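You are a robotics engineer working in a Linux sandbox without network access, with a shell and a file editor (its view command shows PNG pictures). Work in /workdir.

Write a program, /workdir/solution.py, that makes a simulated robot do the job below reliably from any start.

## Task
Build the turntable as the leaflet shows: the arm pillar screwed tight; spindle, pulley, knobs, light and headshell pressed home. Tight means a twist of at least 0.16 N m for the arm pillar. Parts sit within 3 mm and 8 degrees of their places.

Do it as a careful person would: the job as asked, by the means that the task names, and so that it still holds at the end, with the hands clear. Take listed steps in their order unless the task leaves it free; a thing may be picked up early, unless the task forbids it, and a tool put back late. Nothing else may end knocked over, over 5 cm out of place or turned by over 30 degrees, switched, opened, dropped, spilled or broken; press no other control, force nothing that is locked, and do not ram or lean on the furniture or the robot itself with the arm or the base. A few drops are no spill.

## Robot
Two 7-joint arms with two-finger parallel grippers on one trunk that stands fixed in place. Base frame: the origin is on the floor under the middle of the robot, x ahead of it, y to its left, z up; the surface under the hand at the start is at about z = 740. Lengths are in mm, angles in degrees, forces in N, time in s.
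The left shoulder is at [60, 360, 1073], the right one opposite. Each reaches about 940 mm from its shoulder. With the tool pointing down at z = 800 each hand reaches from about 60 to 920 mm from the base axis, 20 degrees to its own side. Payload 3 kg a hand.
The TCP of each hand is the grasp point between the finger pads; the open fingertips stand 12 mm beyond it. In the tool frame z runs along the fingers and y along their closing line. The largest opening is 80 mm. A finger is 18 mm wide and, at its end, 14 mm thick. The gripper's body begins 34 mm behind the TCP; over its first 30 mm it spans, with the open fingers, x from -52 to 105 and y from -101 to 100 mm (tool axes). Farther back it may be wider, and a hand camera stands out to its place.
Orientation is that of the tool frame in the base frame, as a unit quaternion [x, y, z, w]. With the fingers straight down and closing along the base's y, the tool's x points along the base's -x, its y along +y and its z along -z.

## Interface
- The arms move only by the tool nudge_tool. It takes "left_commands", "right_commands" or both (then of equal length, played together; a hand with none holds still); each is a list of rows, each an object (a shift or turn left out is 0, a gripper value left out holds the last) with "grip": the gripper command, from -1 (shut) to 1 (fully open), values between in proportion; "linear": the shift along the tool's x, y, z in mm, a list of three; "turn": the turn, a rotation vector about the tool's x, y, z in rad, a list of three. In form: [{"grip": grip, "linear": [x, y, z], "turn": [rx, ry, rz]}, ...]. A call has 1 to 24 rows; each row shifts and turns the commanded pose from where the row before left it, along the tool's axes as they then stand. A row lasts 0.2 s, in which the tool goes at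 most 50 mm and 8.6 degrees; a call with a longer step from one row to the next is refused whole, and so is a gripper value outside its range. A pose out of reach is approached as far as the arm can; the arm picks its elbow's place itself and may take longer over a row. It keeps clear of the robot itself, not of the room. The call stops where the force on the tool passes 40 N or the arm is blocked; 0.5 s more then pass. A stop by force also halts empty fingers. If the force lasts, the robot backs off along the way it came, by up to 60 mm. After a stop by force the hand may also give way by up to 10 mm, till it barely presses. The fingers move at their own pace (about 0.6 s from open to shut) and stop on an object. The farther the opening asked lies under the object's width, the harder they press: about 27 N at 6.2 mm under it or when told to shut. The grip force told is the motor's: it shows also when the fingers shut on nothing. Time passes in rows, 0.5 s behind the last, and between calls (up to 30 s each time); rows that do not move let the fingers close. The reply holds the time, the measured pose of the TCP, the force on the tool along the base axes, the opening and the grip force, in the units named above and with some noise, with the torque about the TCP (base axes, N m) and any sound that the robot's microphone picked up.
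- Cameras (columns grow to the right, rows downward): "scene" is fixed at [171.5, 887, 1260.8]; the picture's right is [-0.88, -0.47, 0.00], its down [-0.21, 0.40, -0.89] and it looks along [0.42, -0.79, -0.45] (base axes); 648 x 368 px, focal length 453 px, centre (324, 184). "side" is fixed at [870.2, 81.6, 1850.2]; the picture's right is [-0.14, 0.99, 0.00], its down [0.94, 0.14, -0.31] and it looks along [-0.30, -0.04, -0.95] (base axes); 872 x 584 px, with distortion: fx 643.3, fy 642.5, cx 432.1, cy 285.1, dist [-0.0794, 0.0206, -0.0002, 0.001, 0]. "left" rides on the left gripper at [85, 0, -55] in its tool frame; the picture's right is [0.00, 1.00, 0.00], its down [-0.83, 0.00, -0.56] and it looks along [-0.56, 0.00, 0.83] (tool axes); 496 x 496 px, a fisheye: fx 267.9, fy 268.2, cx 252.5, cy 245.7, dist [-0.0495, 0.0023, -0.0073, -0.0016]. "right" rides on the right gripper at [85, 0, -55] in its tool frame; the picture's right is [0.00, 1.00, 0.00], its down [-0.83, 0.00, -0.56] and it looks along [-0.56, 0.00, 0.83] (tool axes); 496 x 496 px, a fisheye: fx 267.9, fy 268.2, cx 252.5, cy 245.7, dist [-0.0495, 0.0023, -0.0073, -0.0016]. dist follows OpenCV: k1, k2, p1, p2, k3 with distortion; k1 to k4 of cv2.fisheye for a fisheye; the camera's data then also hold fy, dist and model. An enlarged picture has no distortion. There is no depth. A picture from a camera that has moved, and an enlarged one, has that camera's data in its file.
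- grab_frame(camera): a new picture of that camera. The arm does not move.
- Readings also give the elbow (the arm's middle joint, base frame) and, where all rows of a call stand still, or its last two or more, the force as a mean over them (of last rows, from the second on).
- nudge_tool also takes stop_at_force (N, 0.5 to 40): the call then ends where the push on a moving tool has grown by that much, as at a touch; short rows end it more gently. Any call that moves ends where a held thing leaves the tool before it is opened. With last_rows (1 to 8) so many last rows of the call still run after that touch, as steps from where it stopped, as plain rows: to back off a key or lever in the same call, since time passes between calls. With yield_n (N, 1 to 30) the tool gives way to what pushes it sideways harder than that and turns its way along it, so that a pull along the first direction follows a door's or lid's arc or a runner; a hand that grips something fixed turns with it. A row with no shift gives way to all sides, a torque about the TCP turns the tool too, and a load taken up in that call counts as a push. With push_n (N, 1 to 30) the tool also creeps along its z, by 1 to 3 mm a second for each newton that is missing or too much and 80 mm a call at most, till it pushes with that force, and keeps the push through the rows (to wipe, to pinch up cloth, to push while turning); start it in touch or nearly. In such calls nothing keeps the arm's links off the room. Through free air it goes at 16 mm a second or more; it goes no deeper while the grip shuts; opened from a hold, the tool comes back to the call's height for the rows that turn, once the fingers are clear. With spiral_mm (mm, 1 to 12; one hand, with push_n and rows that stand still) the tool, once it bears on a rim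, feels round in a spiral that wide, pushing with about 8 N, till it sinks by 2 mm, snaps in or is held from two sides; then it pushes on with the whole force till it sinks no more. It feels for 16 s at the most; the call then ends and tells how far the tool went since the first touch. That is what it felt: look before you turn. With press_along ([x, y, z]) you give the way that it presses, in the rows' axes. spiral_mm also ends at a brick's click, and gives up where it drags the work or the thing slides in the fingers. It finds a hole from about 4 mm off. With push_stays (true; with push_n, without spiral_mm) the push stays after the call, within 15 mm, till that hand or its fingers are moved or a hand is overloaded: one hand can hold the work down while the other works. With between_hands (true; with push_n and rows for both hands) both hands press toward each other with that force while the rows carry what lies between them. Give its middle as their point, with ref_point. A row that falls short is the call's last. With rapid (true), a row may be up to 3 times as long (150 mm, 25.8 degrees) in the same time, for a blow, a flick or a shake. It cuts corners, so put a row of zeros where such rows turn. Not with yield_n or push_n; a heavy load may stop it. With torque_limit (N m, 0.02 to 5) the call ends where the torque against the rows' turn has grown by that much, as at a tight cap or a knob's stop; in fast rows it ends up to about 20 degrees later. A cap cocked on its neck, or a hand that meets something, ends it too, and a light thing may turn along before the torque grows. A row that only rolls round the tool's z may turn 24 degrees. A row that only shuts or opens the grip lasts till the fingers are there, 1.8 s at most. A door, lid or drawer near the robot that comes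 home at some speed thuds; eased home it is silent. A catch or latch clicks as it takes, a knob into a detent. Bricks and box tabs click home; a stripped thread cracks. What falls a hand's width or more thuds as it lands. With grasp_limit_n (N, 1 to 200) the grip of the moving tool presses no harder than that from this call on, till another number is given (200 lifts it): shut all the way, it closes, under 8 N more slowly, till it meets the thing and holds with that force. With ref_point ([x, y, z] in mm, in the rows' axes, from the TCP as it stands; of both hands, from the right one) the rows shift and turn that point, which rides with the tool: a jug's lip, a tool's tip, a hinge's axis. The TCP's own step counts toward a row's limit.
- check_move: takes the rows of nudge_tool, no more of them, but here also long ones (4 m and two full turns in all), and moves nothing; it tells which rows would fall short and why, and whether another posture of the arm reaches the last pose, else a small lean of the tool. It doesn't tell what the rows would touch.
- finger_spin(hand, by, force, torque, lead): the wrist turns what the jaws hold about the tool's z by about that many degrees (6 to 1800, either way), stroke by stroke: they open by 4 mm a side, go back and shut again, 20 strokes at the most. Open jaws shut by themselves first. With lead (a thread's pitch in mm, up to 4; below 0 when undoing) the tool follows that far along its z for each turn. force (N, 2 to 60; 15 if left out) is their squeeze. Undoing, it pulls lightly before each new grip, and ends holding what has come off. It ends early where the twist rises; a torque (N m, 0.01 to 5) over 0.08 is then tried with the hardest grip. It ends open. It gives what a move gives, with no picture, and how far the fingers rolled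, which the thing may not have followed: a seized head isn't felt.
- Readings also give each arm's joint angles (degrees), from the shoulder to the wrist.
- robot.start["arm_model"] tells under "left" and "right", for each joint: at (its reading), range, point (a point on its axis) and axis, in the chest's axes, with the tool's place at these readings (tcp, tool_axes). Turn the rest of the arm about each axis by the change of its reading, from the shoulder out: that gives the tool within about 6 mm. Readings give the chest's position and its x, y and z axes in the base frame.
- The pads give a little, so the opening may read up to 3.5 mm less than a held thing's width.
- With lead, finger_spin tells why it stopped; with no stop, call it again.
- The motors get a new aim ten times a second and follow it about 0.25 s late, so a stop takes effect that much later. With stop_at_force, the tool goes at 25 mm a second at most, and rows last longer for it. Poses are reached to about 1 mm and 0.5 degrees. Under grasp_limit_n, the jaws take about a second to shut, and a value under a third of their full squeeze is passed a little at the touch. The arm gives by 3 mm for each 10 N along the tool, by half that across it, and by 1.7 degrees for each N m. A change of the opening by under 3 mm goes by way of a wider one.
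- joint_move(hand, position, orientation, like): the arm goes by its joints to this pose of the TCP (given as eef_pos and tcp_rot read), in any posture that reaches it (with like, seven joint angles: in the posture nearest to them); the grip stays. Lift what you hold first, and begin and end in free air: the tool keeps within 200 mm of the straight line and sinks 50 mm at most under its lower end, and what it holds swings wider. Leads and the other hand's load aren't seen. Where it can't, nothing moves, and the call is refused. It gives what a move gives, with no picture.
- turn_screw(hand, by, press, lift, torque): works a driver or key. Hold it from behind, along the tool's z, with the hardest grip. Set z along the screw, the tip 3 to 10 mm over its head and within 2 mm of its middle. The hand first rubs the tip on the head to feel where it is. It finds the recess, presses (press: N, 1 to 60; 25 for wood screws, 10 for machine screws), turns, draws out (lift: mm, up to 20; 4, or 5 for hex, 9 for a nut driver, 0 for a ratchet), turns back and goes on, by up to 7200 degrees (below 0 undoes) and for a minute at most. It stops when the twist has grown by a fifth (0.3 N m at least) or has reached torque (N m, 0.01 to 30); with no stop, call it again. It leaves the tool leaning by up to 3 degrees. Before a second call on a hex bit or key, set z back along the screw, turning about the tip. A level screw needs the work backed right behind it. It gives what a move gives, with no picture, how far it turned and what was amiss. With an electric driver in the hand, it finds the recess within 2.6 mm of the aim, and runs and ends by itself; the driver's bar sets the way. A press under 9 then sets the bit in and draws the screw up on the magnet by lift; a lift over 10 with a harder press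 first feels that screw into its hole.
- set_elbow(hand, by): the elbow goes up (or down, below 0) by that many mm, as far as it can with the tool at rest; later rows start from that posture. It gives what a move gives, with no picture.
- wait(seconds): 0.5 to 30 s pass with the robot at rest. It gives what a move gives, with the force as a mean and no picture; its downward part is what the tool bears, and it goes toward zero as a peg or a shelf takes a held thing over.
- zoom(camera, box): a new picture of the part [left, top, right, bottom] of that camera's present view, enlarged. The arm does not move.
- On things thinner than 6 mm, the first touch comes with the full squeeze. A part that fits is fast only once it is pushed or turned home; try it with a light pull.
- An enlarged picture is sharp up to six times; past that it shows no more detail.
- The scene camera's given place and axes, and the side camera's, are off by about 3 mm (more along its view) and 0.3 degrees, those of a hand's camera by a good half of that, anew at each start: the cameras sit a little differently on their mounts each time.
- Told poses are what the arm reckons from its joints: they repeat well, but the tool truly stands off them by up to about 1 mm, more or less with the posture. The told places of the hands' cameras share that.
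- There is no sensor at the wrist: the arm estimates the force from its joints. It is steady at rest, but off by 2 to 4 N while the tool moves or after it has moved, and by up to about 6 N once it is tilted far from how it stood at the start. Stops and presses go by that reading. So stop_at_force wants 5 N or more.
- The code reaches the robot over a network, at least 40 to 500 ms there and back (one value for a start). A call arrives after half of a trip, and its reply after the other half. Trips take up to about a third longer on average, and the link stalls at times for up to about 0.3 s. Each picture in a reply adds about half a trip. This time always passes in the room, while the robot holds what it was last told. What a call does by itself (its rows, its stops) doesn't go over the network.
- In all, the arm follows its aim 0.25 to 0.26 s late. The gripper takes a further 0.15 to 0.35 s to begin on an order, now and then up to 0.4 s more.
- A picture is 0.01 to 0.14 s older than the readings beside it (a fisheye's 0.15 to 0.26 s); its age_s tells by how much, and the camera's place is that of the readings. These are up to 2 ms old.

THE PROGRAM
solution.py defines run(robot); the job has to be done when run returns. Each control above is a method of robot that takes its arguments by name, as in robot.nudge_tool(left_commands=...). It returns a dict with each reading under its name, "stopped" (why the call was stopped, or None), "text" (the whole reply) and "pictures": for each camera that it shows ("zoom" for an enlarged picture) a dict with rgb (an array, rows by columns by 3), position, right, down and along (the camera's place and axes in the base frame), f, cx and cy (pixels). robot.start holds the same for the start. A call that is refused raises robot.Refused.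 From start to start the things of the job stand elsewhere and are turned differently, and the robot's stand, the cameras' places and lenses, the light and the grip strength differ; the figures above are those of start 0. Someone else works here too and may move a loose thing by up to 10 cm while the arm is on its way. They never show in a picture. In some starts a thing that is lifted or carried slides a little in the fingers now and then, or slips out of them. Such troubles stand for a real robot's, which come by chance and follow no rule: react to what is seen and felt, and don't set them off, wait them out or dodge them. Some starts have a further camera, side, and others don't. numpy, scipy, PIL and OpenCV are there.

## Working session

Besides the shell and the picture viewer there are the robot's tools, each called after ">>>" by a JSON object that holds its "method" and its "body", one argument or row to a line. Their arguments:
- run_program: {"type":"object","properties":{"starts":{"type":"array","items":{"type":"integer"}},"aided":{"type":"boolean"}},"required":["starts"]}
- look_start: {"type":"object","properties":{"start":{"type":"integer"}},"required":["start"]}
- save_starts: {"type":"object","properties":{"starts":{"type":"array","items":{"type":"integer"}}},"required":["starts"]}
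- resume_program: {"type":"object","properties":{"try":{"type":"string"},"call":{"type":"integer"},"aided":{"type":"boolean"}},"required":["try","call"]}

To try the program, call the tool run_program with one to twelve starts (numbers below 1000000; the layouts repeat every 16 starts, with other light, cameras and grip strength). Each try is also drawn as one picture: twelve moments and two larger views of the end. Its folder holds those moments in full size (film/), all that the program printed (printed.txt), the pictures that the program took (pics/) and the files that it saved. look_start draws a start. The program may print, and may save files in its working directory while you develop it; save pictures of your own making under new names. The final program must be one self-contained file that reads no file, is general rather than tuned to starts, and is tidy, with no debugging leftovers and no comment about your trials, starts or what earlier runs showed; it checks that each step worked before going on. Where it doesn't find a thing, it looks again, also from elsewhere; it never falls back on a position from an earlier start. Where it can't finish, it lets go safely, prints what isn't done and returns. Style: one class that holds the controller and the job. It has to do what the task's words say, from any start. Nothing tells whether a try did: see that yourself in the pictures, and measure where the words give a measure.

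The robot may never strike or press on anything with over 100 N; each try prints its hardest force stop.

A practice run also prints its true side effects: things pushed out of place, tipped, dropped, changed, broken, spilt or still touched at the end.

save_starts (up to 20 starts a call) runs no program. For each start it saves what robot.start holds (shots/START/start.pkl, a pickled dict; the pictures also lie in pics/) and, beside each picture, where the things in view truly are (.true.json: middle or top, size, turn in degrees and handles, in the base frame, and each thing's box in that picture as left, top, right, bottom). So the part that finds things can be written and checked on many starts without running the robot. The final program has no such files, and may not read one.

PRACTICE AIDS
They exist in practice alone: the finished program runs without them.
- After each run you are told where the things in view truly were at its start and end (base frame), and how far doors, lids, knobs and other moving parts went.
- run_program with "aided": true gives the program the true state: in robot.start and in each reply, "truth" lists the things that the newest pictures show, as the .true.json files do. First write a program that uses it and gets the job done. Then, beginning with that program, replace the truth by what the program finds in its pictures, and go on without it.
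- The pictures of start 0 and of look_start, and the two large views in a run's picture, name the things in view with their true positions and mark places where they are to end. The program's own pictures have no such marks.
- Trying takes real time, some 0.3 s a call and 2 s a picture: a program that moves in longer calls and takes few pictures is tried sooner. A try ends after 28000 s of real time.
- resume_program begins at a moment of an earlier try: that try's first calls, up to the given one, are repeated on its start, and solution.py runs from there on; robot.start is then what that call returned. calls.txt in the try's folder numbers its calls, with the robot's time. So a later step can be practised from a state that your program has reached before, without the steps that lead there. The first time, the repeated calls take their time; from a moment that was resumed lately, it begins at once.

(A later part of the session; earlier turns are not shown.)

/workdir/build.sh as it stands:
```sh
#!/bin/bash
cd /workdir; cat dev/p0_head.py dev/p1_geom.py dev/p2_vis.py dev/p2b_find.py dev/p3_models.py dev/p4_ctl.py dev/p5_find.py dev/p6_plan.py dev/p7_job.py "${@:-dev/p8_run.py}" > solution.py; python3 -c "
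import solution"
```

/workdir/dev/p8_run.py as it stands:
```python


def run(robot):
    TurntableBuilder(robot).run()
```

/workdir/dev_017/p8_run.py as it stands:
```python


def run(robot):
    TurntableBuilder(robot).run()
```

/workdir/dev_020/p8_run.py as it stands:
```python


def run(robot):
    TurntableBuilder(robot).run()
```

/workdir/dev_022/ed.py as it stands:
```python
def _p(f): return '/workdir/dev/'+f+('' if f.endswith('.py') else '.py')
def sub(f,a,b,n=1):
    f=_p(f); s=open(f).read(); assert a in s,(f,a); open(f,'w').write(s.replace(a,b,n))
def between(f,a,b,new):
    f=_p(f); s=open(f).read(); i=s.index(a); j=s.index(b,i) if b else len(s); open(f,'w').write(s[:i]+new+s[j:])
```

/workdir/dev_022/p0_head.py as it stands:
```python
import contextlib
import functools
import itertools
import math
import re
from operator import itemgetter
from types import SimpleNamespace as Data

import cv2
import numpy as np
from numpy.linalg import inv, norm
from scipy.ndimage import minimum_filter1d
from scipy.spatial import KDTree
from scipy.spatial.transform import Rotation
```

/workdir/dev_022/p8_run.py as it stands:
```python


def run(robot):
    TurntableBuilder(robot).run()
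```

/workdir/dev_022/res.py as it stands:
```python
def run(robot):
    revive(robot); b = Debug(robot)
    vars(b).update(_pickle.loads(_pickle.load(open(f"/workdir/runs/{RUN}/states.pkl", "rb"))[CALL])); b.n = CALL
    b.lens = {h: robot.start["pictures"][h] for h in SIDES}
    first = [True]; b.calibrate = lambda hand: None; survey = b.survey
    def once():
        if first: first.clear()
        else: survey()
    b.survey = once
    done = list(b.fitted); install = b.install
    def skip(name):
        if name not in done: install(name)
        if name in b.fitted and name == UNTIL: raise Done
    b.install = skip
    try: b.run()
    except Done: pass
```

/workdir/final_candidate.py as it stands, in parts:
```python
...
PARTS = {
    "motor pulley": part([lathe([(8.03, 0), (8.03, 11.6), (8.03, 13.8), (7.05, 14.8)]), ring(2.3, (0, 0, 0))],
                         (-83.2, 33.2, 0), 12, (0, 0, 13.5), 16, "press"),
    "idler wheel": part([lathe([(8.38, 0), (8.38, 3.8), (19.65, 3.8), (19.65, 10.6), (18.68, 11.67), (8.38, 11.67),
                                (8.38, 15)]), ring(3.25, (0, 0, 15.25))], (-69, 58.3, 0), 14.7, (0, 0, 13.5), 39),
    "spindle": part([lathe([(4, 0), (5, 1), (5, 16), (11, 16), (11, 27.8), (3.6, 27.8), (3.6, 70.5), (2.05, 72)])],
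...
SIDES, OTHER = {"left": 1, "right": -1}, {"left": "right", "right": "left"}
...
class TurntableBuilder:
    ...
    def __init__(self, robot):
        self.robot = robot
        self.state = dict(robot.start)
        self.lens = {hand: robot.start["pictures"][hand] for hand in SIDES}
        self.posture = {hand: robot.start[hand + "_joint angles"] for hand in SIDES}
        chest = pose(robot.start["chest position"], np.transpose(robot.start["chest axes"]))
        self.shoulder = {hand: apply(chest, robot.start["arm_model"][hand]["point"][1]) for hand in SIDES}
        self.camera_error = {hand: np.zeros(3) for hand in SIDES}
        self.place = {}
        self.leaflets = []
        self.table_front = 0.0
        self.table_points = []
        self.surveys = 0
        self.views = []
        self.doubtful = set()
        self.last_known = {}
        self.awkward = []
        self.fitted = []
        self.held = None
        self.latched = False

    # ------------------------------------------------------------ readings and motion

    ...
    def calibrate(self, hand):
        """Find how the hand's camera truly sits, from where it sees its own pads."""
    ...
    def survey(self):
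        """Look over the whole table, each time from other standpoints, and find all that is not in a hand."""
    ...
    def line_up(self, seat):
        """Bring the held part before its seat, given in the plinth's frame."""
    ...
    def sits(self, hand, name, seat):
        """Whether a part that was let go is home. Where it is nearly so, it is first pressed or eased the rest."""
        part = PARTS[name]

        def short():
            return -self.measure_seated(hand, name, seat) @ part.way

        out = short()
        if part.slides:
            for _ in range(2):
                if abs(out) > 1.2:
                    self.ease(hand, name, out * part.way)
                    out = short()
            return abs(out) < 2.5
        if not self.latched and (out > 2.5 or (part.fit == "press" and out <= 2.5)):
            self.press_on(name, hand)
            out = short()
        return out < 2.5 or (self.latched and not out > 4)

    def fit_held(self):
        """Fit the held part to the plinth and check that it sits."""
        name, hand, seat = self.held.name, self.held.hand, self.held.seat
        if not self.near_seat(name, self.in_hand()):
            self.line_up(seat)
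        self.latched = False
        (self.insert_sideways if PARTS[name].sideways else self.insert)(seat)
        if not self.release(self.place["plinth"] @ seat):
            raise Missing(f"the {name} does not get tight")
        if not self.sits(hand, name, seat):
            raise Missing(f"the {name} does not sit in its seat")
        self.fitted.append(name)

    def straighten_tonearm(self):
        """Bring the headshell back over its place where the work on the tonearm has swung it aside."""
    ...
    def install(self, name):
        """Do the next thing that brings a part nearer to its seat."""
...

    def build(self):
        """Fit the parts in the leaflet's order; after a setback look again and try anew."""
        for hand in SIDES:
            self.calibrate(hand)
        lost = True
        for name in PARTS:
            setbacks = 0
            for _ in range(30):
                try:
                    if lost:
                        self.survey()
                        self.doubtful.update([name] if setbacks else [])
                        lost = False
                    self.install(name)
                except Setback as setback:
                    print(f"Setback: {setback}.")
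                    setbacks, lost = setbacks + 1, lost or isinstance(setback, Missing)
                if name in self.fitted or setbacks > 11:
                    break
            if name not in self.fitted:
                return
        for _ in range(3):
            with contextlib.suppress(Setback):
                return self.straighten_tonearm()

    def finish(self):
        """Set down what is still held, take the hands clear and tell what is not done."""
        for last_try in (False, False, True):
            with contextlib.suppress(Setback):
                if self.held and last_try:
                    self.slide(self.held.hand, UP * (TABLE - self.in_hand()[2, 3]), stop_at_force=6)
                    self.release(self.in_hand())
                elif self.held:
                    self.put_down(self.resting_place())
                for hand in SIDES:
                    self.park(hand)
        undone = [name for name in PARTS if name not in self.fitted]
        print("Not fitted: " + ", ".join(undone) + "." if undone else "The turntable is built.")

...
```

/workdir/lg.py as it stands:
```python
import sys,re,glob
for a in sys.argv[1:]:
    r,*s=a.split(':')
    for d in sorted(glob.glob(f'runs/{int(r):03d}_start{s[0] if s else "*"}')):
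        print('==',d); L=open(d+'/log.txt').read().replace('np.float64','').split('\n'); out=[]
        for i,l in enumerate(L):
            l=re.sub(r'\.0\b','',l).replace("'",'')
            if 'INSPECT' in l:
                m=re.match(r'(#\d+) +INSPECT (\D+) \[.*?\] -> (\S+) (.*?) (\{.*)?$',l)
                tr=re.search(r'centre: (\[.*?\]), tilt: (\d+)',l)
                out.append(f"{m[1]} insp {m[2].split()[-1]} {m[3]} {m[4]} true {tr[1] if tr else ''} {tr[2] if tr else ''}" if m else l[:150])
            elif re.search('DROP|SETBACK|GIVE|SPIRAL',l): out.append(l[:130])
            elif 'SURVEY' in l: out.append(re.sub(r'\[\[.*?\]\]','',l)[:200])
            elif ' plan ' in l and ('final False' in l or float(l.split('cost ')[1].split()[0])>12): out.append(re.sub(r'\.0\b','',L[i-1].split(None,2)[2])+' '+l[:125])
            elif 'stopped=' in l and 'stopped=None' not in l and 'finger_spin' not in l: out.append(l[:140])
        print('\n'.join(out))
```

```bash
cd /workdir && cat > /tmp/e.py <<'EOF'
exec(open('/workdir/dev/ed.py').read())
sub('p7_job','''            self.line_up(seat)
        self.latched = False
''','''            self.latched = False
            self.line_up(seat)
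''')
sub('p7_job','(self.latched and not out > 4)','(self.latched and not out > 6)')
between('p7_job','    def build(','    def finish(','''    def persevere(self, name):
        """Work on a part till it is fitted; after a setback look again and try anew. Returns whether it worked."""
        setbacks, lost, self.latched = [], not self.surveys, False
        for _ in range(30):
            try:
                if lost:
                    self.survey()
                    self.doubtful.update([name] if setbacks else [])
                    lost = False
                self.install(name)
            except Setback as setback:
                print(f"Setback: {setback}.")
                setbacks.append(str(setback))
                lost = lost or isinstance(setback, Missing)
                if len(setbacks) > 11 or setbacks.count(setbacks[-1]) > 4:
                    break
            if name in self.fitted:
                return True
        return False

    def build(self):
        """Fit the parts in the leaflet's order."""
        for hand in SIDES:
            self.calibrate(hand)
        if all(self.persevere(name) for name in PARTS):
            for _ in range(3):
                with contextlib.suppress(Setback):
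                    self.straighten_tonearm()
                    break

''')
s=open('/workdir/dev/p0_head.py').read()
open('/workdir/dev/p0_head.py','w').write('''"""Builds the turntable kit with two arms.

The hand cameras survey the table, and models of the kit's parts are fitted to the edges in their pictures. Each part
is measured again from close by, grasped, measured in the hand and felt into its seat, in the leaflet's order; its
seating is checked before the next one. A part that was moved or has slipped is looked for anew and, if need be, set
upright or handed over by way of the table. Lengths are in mm, angles in degrees, forces in N.
"""

'''+s)
sub('res','''    b.survey = once
''','''    b.survey = survey
''')
EOF
python3 /tmp/e.py && ./build.sh && cp solution.py final_candidate.py; awk 'length>120{print FILENAME": "FNR}' solution.py; python3 -m pyflakes solution.py 2>&1 | head; wc -l solution.py; ./build.sh dev/dbg.py
```

```text
python3.13: No module named pyflakes
1684 solution.py
```

>>> {"method": "run_program", "body": {
  "starts": [60,32,21,26,25,22]
}}

```text
start 60: the program ran to its end; ended at 1487 s after 753 calls; force stops 0; side effects: none; picture: runs/026_start60/film.png
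truly, at the start (base frame, mm): turntable plinth middle [615.0, 73.0, 769.0], turned -7.0 degrees; idler wheel middle [816.0, 377.0, 747.0], turned 94.0 degrees; platter middle [520.0, 350.0, 760.0], turned -121.0 degrees; record weight middle [911.0, -315.0, 751.0], turned 108.0 degrees; arm rest middle [594.0, -130.0, 781.0], turned -109.0 degrees; tonearm middle [583.0, -190.0, 773.0], turned -109.0 degrees; counterweight middle [674.0, -317.0, 751.0], turned -91.0 degrees; spindle middle [896.0, -252.0, 776.0], turned -46.0 degrees; motor pulley middle [660.0, 267.0, 748.0], turned -83.0 degrees; arm pillar middle [560.0, -368.0, 766.0], turned -78.0 degrees; headshell middle [459.0, -276.0, 750.0], turned -78.0 degrees; stylus light middle [810.0, -334.0, 765.0], turned -80.0 degrees; volume knob middle [710.0, 345.0, 749.0], turned 89.0 degrees; pitch knob middle [669.0, 319.0, 749.0], turned 30.0 degrees; leaflet middle [888.0, 41.0, 873.0], turned -88.0 degrees; turntable parts holder middle [584.0, -159.0, 757.0], turned -109.0 degrees
truly, at the end (base frame, mm): turntable plinth middle [615.0, 74.0, 769.0], turned -7.0 degrees; idler wheel middle [553.0, 139.0, 792.0], turned 23.0 degrees; platter middle [576.0, 87.0, 807.0], turned -144.0 degrees; record weight middle [576.0, 86.0, 838.0], turned 165.0 degrees; arm rest middle [712.0, 44.0, 805.0], turned -7.0 degrees; tonearm middle [718.0, 88.0, 831.0], turned -7.0 degrees; counterweight middle [724.0, 146.0, 832.0], turned -7.0 degrees; spindle middle [576.0, 86.0, 804.0], turned -29.0 degrees; motor pulley middle [536.0, 117.0, 792.0], turned -106.0 degrees; arm pillar middle [721.0, 119.0, 810.0], turned -4.0 degrees; headshell middle [707.0, 0.0, 827.0], turned -6.0 degrees; stylus light middle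 [624.0, -17.0, 799.0], turned -46.0 degrees; volume knob middle [486.0, 10.0, 793.0], turned 26.0 degrees; pitch knob middle [667.0, -14.0, 793.0], turned -113.0 degrees; yellow filter middle [535.0, 555.0, 748.0], turned -90.0 degrees; red filter middle [565.0, 620.0, 748.0], turned -90.0 degrees
The turntable is built.

start 32: the program ran to its end; ended at 1247 s after 771 calls; force stops 0; side effects: none; picture: runs/026_start32/film.png
truly, at the start (base frame, mm): turntable plinth middle [535.0, 93.0, 769.0], turned -46.0 degrees; idler wheel middle [664.0, 411.0, 747.0], turned 103.0 degrees; platter middle [484.0, 367.0, 760.0], turned 1.0 degrees; record weight middle [902.0, -218.0, 751.0], turned -22.0 degrees; arm rest middle [636.0, -159.0, 781.0], turned -88.0 degrees; tonearm middle [648.0, -218.0, 773.0], turned -88.0 degrees; counterweight middle [653.0, -279.0, 751.0], turned -81.0 degrees; spindle middle [753.0, 46.0, 776.0], turned -27.0 degrees; motor pulley middle [821.0, 356.0, 748.0], turned 66.0 degrees; arm pillar middle [822.0, -266.0, 766.0], turned -86.0 degrees; headshell middle [468.0, -278.0, 750.0], turned -92.0 degrees; stylus light middle [377.0, -266.0, 765.0], turned 149.0 degrees; volume knob middle [536.0, 486.0, 749.0], turned 21.0 degrees; pitch knob middle [739.0, 141.0, 749.0], turned -165.0 degrees; turntable parts holder middle [637.0, -189.0, 757.0], turned -88.0 degrees
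truly, at the end (base frame, mm): turntable plinth middle [534.0, 92.0, 769.0], turned -46.0 degrees; idler wheel middle [529.0, 182.0, 792.0], turned 104.0 degrees; platter middle [512.0, 127.0, 807.0], turned -15.0 degrees; record weight middle [512.0, 127.0, 838.0], turned -19.0 degrees; arm rest middle [591.0, 8.0, 805.0], turned -47.0 degrees; tonearm middle [623.0, 39.0, 831.0], turned -46.0 degrees; counterweight middle [665.0, 79.0, 832.0], turned -46.0 degrees; spindle middle [512.0, 127.0, 804.0], turned -50.0 degrees; motor pulley middle [501.0, 175.0, 792.0], turned 82.0 degrees; arm pillar middle [645.0, 60.0, 810.0], turned -60.0 degrees; headshell middle [559.0, -23.0, 827.0], turned -46.0 degrees; stylus light middle [484.0, 16.0, 799.0], turned 175.0 degrees; volume knob middle [394.0, 124.0, 793.0], turned -65.0 degrees; pitch knob middle [519.0, -8.0, 793.0], turned 140.0 degrees; yellow filter middle [535.0, 555.0, 748.0], turned -90.0 degrees; red filter middle [565.0, 620.0, 748.0], turned -90.0 degrees
Setback: the platter is not where it was.
Setback: the record weight has slipped from the right hand.
The turntable is built.

start 21: the program ran to its end; ended at 1147 s after 679 calls; force stops 0; side effects: none; picture: runs/026_start21/film.png
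truly, at the start (base frame, mm): turntable plinth middle [624.0, 92.0, 769.0], turned 16.0 degrees; idler wheel middle [904.0, 460.0, 747.0], turned 38.0 degrees; platter middle [602.0, 433.0, 760.0], turned -116.0 degrees; record weight middle [325.0, -90.0, 751.0], turned -121.0 degrees; arm rest middle [620.0, -90.0, 781.0], turned -90.0 degrees; tonearm middle [630.0, -150.0, 773.0], turned -90.0 degrees; counterweight middle [617.0, -216.0, 751.0], turned -115.0 degrees; spindle middle [346.0, -222.0, 776.0], turned 94.0 degrees; motor pulley middle [679.0, 260.0, 748.0], turned 50.0 degrees; arm pillar middle [805.0, -261.0, 766.0], turned 107.0 degrees; headshell middle [466.0, -151.0, 750.0], turned -108.0 degrees; stylus light middle [797.0, -188.0, 765.0], turned 31.0 degrees; volume knob middle [831.0, 377.0, 749.0], turned -35.0 degrees; pitch knob middle [771.0, 453.0, 749.0], turned -42.0 degrees; turntable parts holder middle [620.0, -120.0, 757.0], turned -90.0 degrees; leaflet middle [916.0, 128.0, 873.0], turned -90.0 degrees
truly, at the end (base frame, mm): turntable plinth middle [623.0, 92.0, 769.0], turned 16.0 degrees; idler wheel middle [541.0, 130.0, 792.0], turned -27.0 degrees; platter middle [582.0, 89.0, 807.0], turned -148.0 degrees; record weight middle [582.0, 89.0, 838.0], turned -89.0 degrees; arm rest middle [724.0, 102.0, 805.0], turned 15.0 degrees; tonearm middle [712.0, 145.0, 831.0], turned 16.0 degrees; counterweight middle [696.0, 201.0, 832.0], turned -164.0 degrees; spindle middle [583.0, 89.0, 804.0], turned 134.0 degrees; motor pulley middle [534.0, 102.0, 792.0], turned 57.0 degrees; arm pillar middle [704.0, 175.0, 810.0], turned 178.0 degrees; headshell middle [737.0, 59.0, 826.0], turned 16.0 degrees; stylus light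 middle [666.0, 12.0, 799.0], turned 55.0 degrees; volume knob middle [529.0, -16.0, 793.0], turned -19.0 degrees; pitch knob middle [705.0, 31.0, 793.0], turned -171.0 degrees; yellow filter middle [535.0, 605.0, 748.0], turned -90.0 degrees; red filter middle [565.0, 670.0, 748.0], turned -90.0 degrees
The turntable is built.

start 26: the program ran to its end; ended at 1396 s after 782 calls; force stops 0; side effects: none; picture: runs/026_start26/film.png
truly, at the start (base frame, mm): turntable plinth middle [614.0, 88.0, 769.0], turned 175.0 degrees; idler wheel middle [815.0, 156.0, 747.0], turned -28.0 degrees; platter middle [499.0, 334.0, 760.0], turned 63.0 degrees; record weight middle [462.0, -177.0, 751.0], turned -88.0 degrees; arm rest middle [683.0, -106.0, 781.0], turned -93.0 degrees; tonearm middle [689.0, -167.0, 773.0], turned -93.0 degrees; counterweight middle [597.0, -268.0, 751.0], turned -102.0 degrees; spindle middle [836.0, -163.0, 776.0], turned -132.0 degrees; motor pulley middle [600.0, 495.0, 748.0], turned 168.0 degrees; arm pillar middle [536.0, -183.0, 766.0], turned 116.0 degrees; headshell middle [666.0, -231.0, 750.0], turned -76.0 degrees; stylus light middle [684.0, -283.0, 765.0], turned -50.0 degrees; volume knob middle [687.0, 243.0, 749.0], turned 108.0 degrees; pitch knob middle [756.0, 266.0, 749.0], turned 56.0 degrees; turntable parts holder middle [681.0, -136.0, 757.0], turned -93.0 degrees; leaflet middle [959.0, 110.0, 873.0], turned -90.0 degrees
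truly, at the end (base frame, mm): turntable plinth middle [613.0, 88.0, 769.0], turned 175.0 degrees; idler wheel middle [677.0, 24.0, 792.0], turned -149.0 degrees; platter middle [652.0, 76.0, 807.0], turned 39.0 degrees; record weight middle [652.0, 75.0, 838.0], turned -70.0 degrees; arm rest middle [514.0, 113.0, 805.0], turned -4.0 degrees; tonearm middle [511.0, 69.0, 831.0], turned 175.0 degrees; counterweight middle [505.0, 10.0, 832.0], turned -5.0 degrees; spindle middle [652.0, 76.0, 804.0], turned -90.0 degrees; motor pulley middle [693.0, 48.0, 792.0], turned 80.0 degrees; arm pillar middle [508.0, 38.0, 810.0], turned 142.0 degrees; headshell middle [519.0, 157.0, 827.0], turned 175.0 degrees; stylus light middle [600.0, 178.0, 799.0], turned -12.0 degrees; volume knob middle [739.0, 157.0, 793.0], turned 177.0 degrees; pitch knob middle [557.0, 173.0, 793.0], turned 135.0 degrees; yellow filter middle [585.0, 605.0, 748.0], turned -90.0 degrees; red filter middle [615.0, 670.0, 748.0], turned -90.0 degrees
Setback: the arm pillar does not get tight.
Setback: the right hand did not get where it should: it fell short.
The turntable is built.

start 25: the program ran to its end; ended at 1149 s after 642 calls; force stops 0; side effects: none; picture: runs/026_start25/film.png
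truly, at the start (base frame, mm): turntable plinth middle [655.0, 87.0, 769.0], turned -82.0 degrees; idler wheel middle [739.0, 432.0, 747.0], turned -176.0 degrees; platter middle [545.0, 392.0, 760.0], turned -117.0 degrees; record weight middle [932.0, -210.0, 751.0], turned -51.0 degrees; arm rest middle [536.0, -117.0, 781.0], turned -87.0 degrees; tonearm middle [549.0, -176.0, 773.0], turned -87.0 degrees; counterweight middle [705.0, -235.0, 751.0], turned -68.0 degrees; spindle middle [436.0, 80.0, 776.0], turned 74.0 degrees; motor pulley middle [694.0, 272.0, 748.0], turned -24.0 degrees; arm pillar middle [747.0, -308.0, 766.0], turned -72.0 degrees; headshell middle [575.0, -244.0, 750.0], turned -108.0 degrees; stylus light middle [512.0, -278.0, 765.0], turned 2.0 degrees; volume knob middle [683.0, 384.0, 749.0], turned 161.0 degrees; pitch knob middle [751.0, 334.0, 749.0], turned 66.0 degrees; turntable parts holder middle [537.0, -147.0, 757.0], turned -87.0 degrees
truly, at the end (base frame, mm): turntable plinth middle [654.0, 87.0, 769.0], turned -82.0 degrees; idler wheel middle [702.0, 164.0, 792.0], turned 159.0 degrees; platter middle [657.0, 128.0, 807.0], turned -142.0 degrees; record weight middle [656.0, 128.0, 838.0], turned -141.0 degrees; arm rest middle [652.0, -14.0, 805.0], turned -81.0 degrees; tonearm middle [696.0, -8.0, 831.0], turned -82.0 degrees; counterweight middle [754.0, 1.0, 832.0], turned -82.0 degrees; spindle middle [657.0, 128.0, 804.0], turned 88.0 degrees; motor pulley middle [675.0, 174.0, 792.0], turned 22.0 degrees; arm pillar middle [726.0, -3.0, 810.0], turned -48.0 degrees; headshell middle [607.0, -21.0, 827.0], turned -81.0 degrees; stylus light middle [569.0, 55.0, 799.0], turned 24.0 degrees; volume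 knob middle [559.0, 195.0, 793.0], turned 144.0 degrees; pitch knob middle [583.0, 14.0, 793.0], turned 57.0 degrees; yellow filter middle [535.0, 555.0, 748.0], turned -90.0 degrees; red filter middle [565.0, 620.0, 748.0], turned -90.0 degrees
The turntable is built.

start 22: the program ran to its end; ended at 1596 s after 879 calls; force stops 0; side effects: none; picture: runs/026_start22/film.png
truly, at the start (base frame, mm): turntable plinth middle [561.0, 80.0, 769.0], turned 171.0 degrees; idler wheel middle [769.0, 182.0, 747.0], turned -32.0 degrees; platter middle [585.0, 341.0, 760.0], turned 70.0 degrees; record weight middle [375.0, -113.0, 751.0], turned -83.0 degrees; arm rest middle [639.0, -118.0, 781.0], turned -76.0 degrees; tonearm middle [663.0, -173.0, 773.0], turned -76.0 degrees; counterweight middle [625.0, -256.0, 751.0], turned -126.0 degrees; spindle middle [458.0, -289.0, 776.0], turned -174.0 degrees; motor pulley middle [744.0, 367.0, 748.0], turned 56.0 degrees; arm pillar middle [723.0, -274.0, 766.0], turned 16.0 degrees; headshell middle [584.0, -316.0, 750.0], turned -58.0 degrees; stylus light middle [498.0, -277.0, 765.0], turned 116.0 degrees; volume knob middle [907.0, 315.0, 749.0], turned 79.0 degrees; pitch knob middle [737.0, 410.0, 749.0], turned -82.0 degrees; turntable parts holder middle [647.0, -147.0, 757.0], turned -76.0 degrees; yellow filter middle [535.0, 555.0, 748.0], turned -90.0 degrees
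truly, at the end (base frame, mm): turntable plinth middle [560.0, 79.0, 769.0], turned 171.0 degrees; idler wheel middle [619.0, 11.0, 792.0], turned -141.0 degrees; platter middle [598.0, 65.0, 807.0], turned 40.0 degrees; record weight middle [598.0, 65.0, 838.0], turned -56.0 degrees; arm rest middle [464.0, 112.0, 805.0], turned -8.0 degrees; tonearm middle [458.0, 68.0, 831.0], turned 171.0 degrees; counterweight middle [448.0, 10.0, 832.0], turned -10.0 degrees; spindle middle [599.0, 65.0, 804.0], turned -148.0 degrees; motor pulley middle [637.0, 33.0, 792.0], turned 10.0 degrees; arm pillar middle [453.0, 38.0, 810.0], turned 34.0 degrees; headshell middle [472.0, 156.0, 828.0], turned 171.0 degrees; stylus light middle [555.0, 170.0, 799.0], turned 143.0 degrees; volume knob middle [692.0, 138.0, 793.0], turned 79.0 degrees; pitch knob middle [512.0, 169.0, 793.0], turned 52.0 degrees; yellow filter middle [535.0, 555.0, 748.0], turned -90.0 degrees; red filter middle [565.0, 620.0, 748.0], turned -90.0 degrees
Setback: the pitch knob has slipped from the left hand.
The turntable is built.
```

```bash
cd /workdir && python3 lg.py 26 | grep -v "nudge_tool stopped=stopped in row 2" | cut -c1-150; grep "SEATED [hc]" runs/026_start*/log.txt | sed 's/runs.026_//; s/.log.txt//; s/true None//'; grep finger_spin runs/026_start26/log.txt | cut -c1-140
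```

```text
== runs/026_start21
#49 SURVEY 162s  doubtful [] missing [] off []
lean 0 -> 0 width 39 open 63 #93   plan left cost 14.6 final True [-14, 20, 0] [-78, 20, 0] [0, 0, 15.9] [904, 458, 741] [541, 129, 784]
#127   SPIRAL [[-0.9, 3.9, -13.7]]
lean 0 -> 0 width 30 open 54 #311   plan right cost 0.8 final False [26, 0, -0] [90, -0, 0] [0, 0, 20] [807, -263, 740] [380, 220, 740]
#357 insp pillar 0.71 ([380.3, 218.2, 766.2], 0) true  
== runs/026_start22
#49 SURVEY 165s  doubtful [stylus light] missing [] off []
#129   SPIRAL [[0.6, 1.4, -13.1]]
#192 insp light 0.69 ([499, -276.3, 765.7], 0) true  
#252   nudge_tool stopped=stopped in row 11 (left hand): the held thing left the tool; the commanded pose is now the measured one heard=None
#253 SETBACK the pitch knob has slipped from the left hand
#294 SURVEY 51s  doubtful [volume knob] missing [] off []
#300 insp knob 0.31 ([794.5, 408.5, 748.9], 180) true  
#305 insp knob 0.14 ([567.7, 613.9, 749.6], 90) true  
lean 180 -> 100 width 19 open 33 #305   plan left cost 12.6 final False [-138, -50, 0] [-90, 30, -0] [0, -2.6, -7.1] [795, 409, 758] [440, -251, 752]
#348 insp knob 0.32 ([440.2, -262.6, 749.1], 90) true  
#356 insp knob 0.00 ([801.2, 426.9, 749], 0) true  
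#363 insp knob 0.14 ([564.3, 617.8, 749], 0) true  
lean 90 -> 10 width 19 open 33 #363   plan right cost 9.5 final False [93, 30, 0] [113, -50, 0] [-7, -0, 15] [440, -254, 749] [439, -259, 742]
#411 insp knob 0.64 ([439.2, -259.7, 749.1], 0) true  
#460 insp knob 0.64 ([906.1, 314.3, 749.1], 0) true  
lean 0 -> 0 width 19 open 65 #460   plan left cost 44.7 final True [-62, 30, 0] [-67, 30, -0] [18, -0, 20.4] [906, 314, 740] [693, 138, 784]
lean 0 -> 0 width 18 open 42 #738   plan right cost 3.4 final False [32, 0, 0] [180, -0, 0] [0, -5, 15.5] [584, -317, 741] [460, -300, 740]
#779 insp headshell 0.41 ([462, -299.5, 750.3], 0) true  
== runs/026_start25
#50 SURVEY 163s  doubtful [] missing [] off []
#125   SPIRAL [[-3.3, 2, -13.9]]
lean 0 -> 0 width 31 open 77 #453   plan right cost 71.9 final True [-126, -50, -0] [144, -50, 0] [18, 3.8, 25.7] [933, -211, 740] [657, 128, 827]
== runs/026_start26
#51 SURVEY 151s  doubtful [] missing [] off []
#129   SPIRAL [[0.2, 0.8, -12.2]]
#180   SPIRAL [[2.4, 3.8, -10.8]]
#373 SETBACK the arm pillar does not get tight
#417 SURVEY 59s  doubtful [arm pillar, counterweight] missing [] off []
#422 insp pillar 0.62 ([507.4, 37.4, 810.2], 0) true  
#491   SPIRAL [[0.6, 2.4, -3.9]]
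#499 SETBACK the right hand did not get where it should: it fell short
#717 insp counterweight 0.55 ([596.1, -268.4, 750.8], 0) true  
== runs/026_start32
#52 SURVEY 164s  doubtful [] missing [] off []
#131   SPIRAL [[-1.2, 0.4, -12.3]]
#412 SETBACK the platter is not where it was
#454 SURVEY 32s  doubtful [headshell] missing [] off []
#460 insp platter 0.81 ([547.9, 367.2, 760.3], 0) true  
lean 0 -> 0 width 31 open 55 #512   plan right cost 22.4 final True [50, 30, 0] [52, 30, -0] [0, 0, 22.4] [902, -218, 739] [512, 127, 827]
#531   nudge_tool stopped=stopped in row 8 (right hand): the held thing left the tool; the commanded pose is now the measured one heard=None
#532 SETBACK the record weight has slipped from the right hand
#576 SURVEY 48s  doubtful [] missing [] off []
#581 insp weight 0.64 ([900.8, -216.8, 751.1], 0) true  
lean 0 -> 0 width 31 open 55 #581   plan right cost 22 final True [50, 30, 0] [52, 30, -0] [0, 0, 22.4] [901, -217, 740] [512, 127, 827]
#616   SPIRAL [[1.2, 1, -10.7]]
== runs/026_start60
#51 SURVEY 135s  doubtful [] missing [] off []
#126   SPIRAL [[0.5, 3.3, -13.8]]
lean 0 -> 0 width 8 open 32 #135   plan right cost 16.1 final True [42, 20, 0] [58, 20, 0] [0, 0, 53.4] [895, -253, 741] [576, 86, 768]
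lean 0 -> 0 width 30 open 54 #319   plan right cost 0.8 final False [18, 0, 0] [50, -0, 0] [0, 0, 20] [560, -368, 740] [380, -180, 740]
#363 insp pillar 0.76 ([378.6, -180.5, 766.6], 0) true  
lean 0 -> 0 width 31 open 55 #505   plan right cost 14.1 final True [2, 20, 0] [59, 20, 0] [0, 0, 21.9] [912, -316, 739] [576, 87, 827]
lean 0 -> 0 width 22 open 46 #646   plan right cost 0.9 final False [-1, 0, -0] [90, -0, 0] [0, 0, 14] [674, -319, 739] [380, -100, 740]
#687 insp counterweight 0.69 ([379.1, -102.1, 751], 0) true  
start21:#628   SEATED headshell [0.6, -1.7, -0.3] 
start21:#672   SEATED counterweight [-0.1, 0.3, 0.2] 
start21:#676   SEATED headshell [1.0, -3.1, -0.2] 
start22:#819   SEATED headshell [-1.4, -2.4, -0.1] 
start22:#861   SEATED counterweight [-0.9, 1.1, -0.1] 
start22:#865   SEATED headshell [3.2, -2.5, -0.1] 
start22:#876   SEATED headshell [0.1, -1.3, 0.0] 
start25:#589   SEATED headshell [-0.6, -1.4, -0.2] 
start25:#629   SEATED counterweight [-0.3, -1.7, 0.2] 
start25:#636   SEATED counterweight [-0.1, -0.3, 0.1] 
start25:#640   SEATED headshell [0.5, -1.8, 0.0] 
start26:#711   SEATED headshell [1.0, -1.1, -0.1] 
start26:#757   SEATED counterweight [0.9, 2.9, -0.1] 
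start26:#764   SEATED counterweight [0.8, -0.4, -0.4] 
start26:#770   SEATED headshell [-1.9, -0.9, 0.1] 
start26:#781   SEATED headshell [-0.7, -0.9, -0.0] 
start32:#714   SEATED headshell [-0.1, -0.4, 0.3] 
start32:#758   SEATED counterweight [0.1, -1.8, -0.0] 
start32:#765   SEATED counterweight [-0.1, 0.1, -0.4] 
start32:#769   SEATED headshell [0.1, -1.6, 0.2] 
start60:#646   SEATED headshell [0.6, -1.2, -0.1] 
start60:#735   SEATED counterweight [-0.4, 2.2, 0.1] 
start60:#742   SEATED counterweight [-0.3, 0.5, 0.1] 
start60:#750   SEATED headshell [1.0, -0.6, 0.2] 
#367   finger_spin stopped=None heard=None 1060.0 [29.2, 45.2]
#368   finger_spin stopped=None heard=None 779.0 [29.2, 44.8]
#369   finger_spin stopped=None heard=None 467.0 [29.2, 44.8]
#370   finger_spin stopped=None heard=None 779.0 [29.2, 44.8]
#445   finger_spin stopped=the twist at the wrist rose to the torque asked for heard=None 38.0 [44.8, 79.6]
```

```bash
cd /workdir && sed -n '/#4[67][0-9] INSTALL arm rest held=True/,/INSTALL platter/p' runs/026_start26/log.txt | grep -v " f[0-9]* arm rest" | sed 's/\.0\b//g' | cut -c1-200 | head -20; awk '$(NF-1)>4' runs/026_start26/moves.txt | head -3; grep -B2 -A1 -m1 "$(awk '$(NF-1)>4' runs/026_start26/moves.txt | head -1 | sed 's/\[/\\[/g; s/\]/\\]/g')" runs/026_start26/moves.txt
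cat > dev/t12.py <<'EOF'

def run(robot):
    for force in (40, 40):
        r = robot.finger_spin(hand="right" if HAND else "left", by=1800, force=force, torque=0.26, lead=1.25)
        print(force, r["stopped"], r["fingers rolled"], r["right_eef_pos"], r["left_eef_pos"], r.get("heard"))
        if r["stopped"]: break
HAND = 1
EOF
./build.sh dev/t12.py; sed -n '/INSTALL arm pillar held=False/,/#367/p' runs/026_start26/log.txt | grep -E "plan|advance" | cut -c1-160
```

```text
#466 INSTALL arm rest held=True sim 955 real 1602
#470   f94 plinth wide: 0.65 at [612.1, 86.3, 784] d [0.4, -0.7, -0.1] rot [-0.1, 0, -0.1] 
#471   f95 plinth near: 0.61 at [611.9, 86.2, 784] d [-0.3, -0.1, 0] rot [0, -0, 0] 
#472   f96 held arm rest: 0.39 at [511.4, 111.2, 823.1] d [0.1, 0.1, -0.4] rot [-0, 6, 0] 
#490   advance 16.9:0 15.3:1 13.7:2 13.2:2 12.7:4 11:4 10.7:6 7.8:3 6.5:4 4.9:4 4.5:6 3.9:7 3.7:4 grip 7.6 23.8
#490   cross 0.2,-0.3 0.1,-0.3 -0.1,-0.1 0,-0.3 -0.1,-0.8 -0.3,-1.4 -0.1,-1.4 -0.2,-1.5 -0.3,-1.3
#491   SPIRAL [[0.6, 2.4, -3.9]]
#496   advance -0.4:0 -0.4:2 -0.5:6 -0.5:8 -0.5:2 grip 7.6 24.2
#496   cross -1.2,-4 -1.3,-4 -1.3,-4 -1.3,-4.1 -1.3,-4.1
#499 SETBACK the right hand did not get where it should: it fell short
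#499 INSTALL arm rest held=False sim 1015 real 1742
#499   0s lean 0 -> 0 width 8 open 41
#499   plan left cost 1 final True [-95, 0, -0] [-95, 0, -0] [0, 0, 41] [514, 112, 772] [514, 112, 772]
#518   f103 held arm rest: 0.55 at [513.9, 111.9, 772.9] d [0.6, -0, -0] rot [0.2, 0.3, -0.1] 
#518 INSTALL arm rest held=True sim 1046 real 1779
#523   advance 0:0 -0.1:4 -0.1:7 -0.1:9 0:3 grip 7.6 23.6
#523   cross -0.4,0.3 -0.6,0.4 -0.7,0.5 -0.7,0.6 -0.7,0.6
#526   f104 seated arm rest: 0.65 at [514.3, 112.3, 773.9] d [0.3, 0.5, -0.2] rot [-0, 0.1, 0.1] 
#526   SEATED arm rest [-0.6, -0.5, 1.9] true None
#526 INSTALL platter held=False sim 1056 real 1796
right [653.0, 77.0, 852.0] [57.0, 7.0, 0.0] 23 626 [23.0, 46.0, 16.0, 86.0, -13.0, 43.0, -14.0] 4.5 0.0
right [514.0, 111.0, 851.0] [85.0, 6.0, -0.0] 4 551 [-1.0, 49.0, 52.0, 104.0, -48.0, 47.0, -12.0] 6.6 0.0
right [652.0, 75.0, 833.0] [57.0, 8.0, -0.0] 23 624 [23.0, 48.0, 16.0, 86.0, -14.0, 41.0, -14.0] 0.4 0.3
right [651.0, 76.0, 832.0] [57.0, 7.0, 0.0] 23 626 [23.0, 48.0, 16.0, 86.0, -14.0, 42.0, -14.0] 1.3 0.5
right [653.0, 77.0, 852.0] [57.0, 7.0, 0.0] 23 626 [23.0, 46.0, 16.0, 86.0, -13.0, 43.0, -14.0] 4.5 0.0
right [683.0, -284.0, 848.0] [26.0, -0.0, -0.0] 26 540 [1.0, 31.0, 6.0, 110.0, -6.0, 39.0, -15.0] 1.0 0.1
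#327   plan right cost 0.8 final True [42.0, 0.0, -0.0] [65.0, -0.0, -0.0] [0.0, 0.0, 20.0] [535.0, -184.0, 739.0] [509.0, 39.0, 784.0]
#366   advance 16.5:0 15.3:-0 13.6:0 11.7:0 10.1:0 9.7:3 9.2:5 6.7:3 4.6:2 4.4:5 4.0:5 4.0:9 4.0:2 grip 29.2 24.5
#422   plan left cost 0.8 final True [-55.0, -0.0, -0.0] [-55.0, -0.0, -0.0] [0.0, 0.0, 20.0] [507.0, 37.0, 784.0] [507.0, 38.0, 784.0]
#444   advance -0.1:0 -0.1:5 -0.1:7 -0.3:11 -0.3:2 grip 29.2 24.2
#449   plan right cost 1.1 final True [-9.0, -0.0, 0.0] [85.0, -0.0, 0.0] [0.0, 0.0, 41.0] [681.0, -107.0, 748.0] [513.0, 112.0, 772.0]
#490   advance 16.9:0 15.3:1 13.7:2 13.2:2 12.7:4 11.0:4 10.7:6 7.8:3 6.5:4 4.9:4 4.5:6 3.9:7 3.7:4 grip 7.6 23.8
#496   advance -0.4:0 -0.4:2 -0.5:6 -0.5:8 -0.5:2 grip 7.6 24.2
#499   plan left cost 1.0 final True [-95.0, 0.0, -0.0] [-95.0, 0.0, -0.0] [0.0, 0.0, 41.0] [514.0, 112.0, 772.0] [514.0, 112.0, 772.0]
#523   advance 0.0:0 -0.1:4 -0.1:7 -0.1:9 0.0:3 grip 7.6 23.6
#526   plan left cost 1.0 final True [-22.0, -0.0, 0.0] [-47.0, 0.0, -0.0] [0.0, 0.0, 37.5] [498.0, 333.0, 740.0] [651.0, 75.0, 787.0]
#578   advance 58.3:0 56.7:0 55.0:-0 53.8:-1 51.4:-0 50.1:0 49.2:0 44.5:1 41.1:1 36.7:2 32.9:1 29.1:1 24.5:0 21.0:0 16.9:0 13.1:0 8.3:0 5.4:0 3.6:1 1.9:0 0.4:0 
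#581   plan right cost 0.8 final True [42.0, 0.0, -0.0] [57.0, -0.0, 0.0] [0.0, 0.0, 19.5] [461.0, -177.0, 740.0] [652.0, 77.0, 827.0]
#625   advance 17.9:0 16.4:-0 14.6:-2 13.0:-2 11.5:-0 11.0:2 10.4:4 10.1:5 5.0:-0 4.6:1 3.7:0 1.6:0 1.1:2 0.5:4 0.4:7 0.4:4 grip 31.6 23.6
#628   plan right cost 7.8 final True [177.0, -0.0, -0.0] [86.0, -0.0, 0.0] [0.0, 0.0, 15.0] [718.0, -169.0, 760.0] [508.0, 36.0, 818.0]
#667   advance 22.7:0 22.0:0 20.5:2 19.1:0 16.9:-0 15.9:1 15.2:3 13.3:2 9.0:2 5.2:2 3.3:2 2.7:2 1.6:3 -0.0:3 -0.0:6 -0.0:10 -0.0:3 grip 23.2 24.6
#670   plan right cost 10.3 final True [-165.0, -15.0, 0.0] [85.0, -15.0, 0.0] [0.0, -5.0, 17.4] [664.0, -232.0, 740.0] [517.0, 156.0, 817.0]
#708   advance 14.6:0 13.0:-1 11.4:0 10.1:0 8.9:1 7.6:3 6.7:4 5.9:5 5.0:5 2.6:5 1.5:5 1.2:8 1.2:4 grip 17.2 23.4
#717   plan right cost 6.0 final True [-11.0, 0.0, 0.0] [85.0, -0.0, -0.0] [0.0, 0.0, 14.0] [596.0, -268.0, 740.0] [506.0, 9.0, 821.0]
#754   advance 29.8:0 28.3:-0 27.1:1 25.8:-1 23.6:-2 22.7:-1 21.1:0 16.7:-1 13.0:-2 8.7:-0 5.4:-1 3.1:-2 2.1:-1 0.7:-1 -0.3:-1 grip 21.8 23.8
```

>>> {"method": "resume_program", "body": {
  "try": "runs/026_start26",
  "call": 367,
  "aided": true
}}

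```text
start 26: the program ran to its end; ended at 600 s after 1 calls; force stops 0; side effects: none; picture: runs/027_start26/film.png
truly, at the start (base frame, mm): turntable plinth middle [614.0, 88.0, 769.0], turned 175.0 degrees; idler wheel middle [815.0, 156.0, 747.0], turned -28.0 degrees; platter middle [499.0, 334.0, 760.0], turned 63.0 degrees; record weight middle [462.0, -177.0, 751.0], turned -88.0 degrees; arm rest middle [683.0, -106.0, 781.0], turned -93.0 degrees; tonearm middle [689.0, -167.0, 773.0], turned -93.0 degrees; counterweight middle [597.0, -268.0, 751.0], turned -102.0 degrees; spindle middle [836.0, -163.0, 776.0], turned -132.0 degrees; motor pulley middle [600.0, 495.0, 748.0], turned 168.0 degrees; arm pillar middle [536.0, -183.0, 766.0], turned 116.0 degrees; headshell middle [666.0, -231.0, 750.0], turned -76.0 degrees; stylus light middle [684.0, -283.0, 765.0], turned -50.0 degrees; volume knob middle [687.0, 243.0, 749.0], turned 108.0 degrees; pitch knob middle [756.0, 266.0, 749.0], turned 56.0 degrees; turntable parts holder middle [681.0, -136.0, 757.0], turned -93.0 degrees; leaflet middle [959.0, 110.0, 873.0], turned -90.0 degrees
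truly, at the end (base frame, mm): turntable plinth middle [613.0, 88.0, 769.0], turned 175.0 degrees; idler wheel middle [677.0, 24.0, 792.0], turned -149.0 degrees; platter middle [499.0, 334.0, 760.0], turned 63.0 degrees; record weight middle [462.0, -177.0, 751.0], turned -88.0 degrees; arm rest middle [683.0, -106.0, 781.0], turned -93.0 degrees; tonearm middle [689.0, -167.0, 773.0], turned -93.0 degrees; counterweight middle [597.0, -268.0, 751.0], turned -102.0 degrees; spindle middle [652.0, 77.0, 804.0], turned -90.0 degrees; motor pulley middle [693.0, 48.0, 792.0], turned 80.0 degrees; arm pillar middle [509.0, 39.0, 810.0], turned 141.0 degrees; headshell middle [666.0, -231.0, 750.0], turned -76.0 degrees; stylus light middle [601.0, 179.0, 799.0], turned -12.0 degrees; volume knob middle [740.0, 157.0, 793.0], turned 177.0 degrees; pitch knob middle [558.0, 174.0, 793.0], turned 135.0 degrees; turntable parts holder middle [681.0, -136.0, 757.0], turned -93.0 degrees; yellow filter middle [585.0, 605.0, 748.0], turned -90.0 degrees
40 the twist at the wrist rose to the torque asked for 250.0 [508.1, 38.4, 802.3] [379.3, 539.0, 1034.1] None
```

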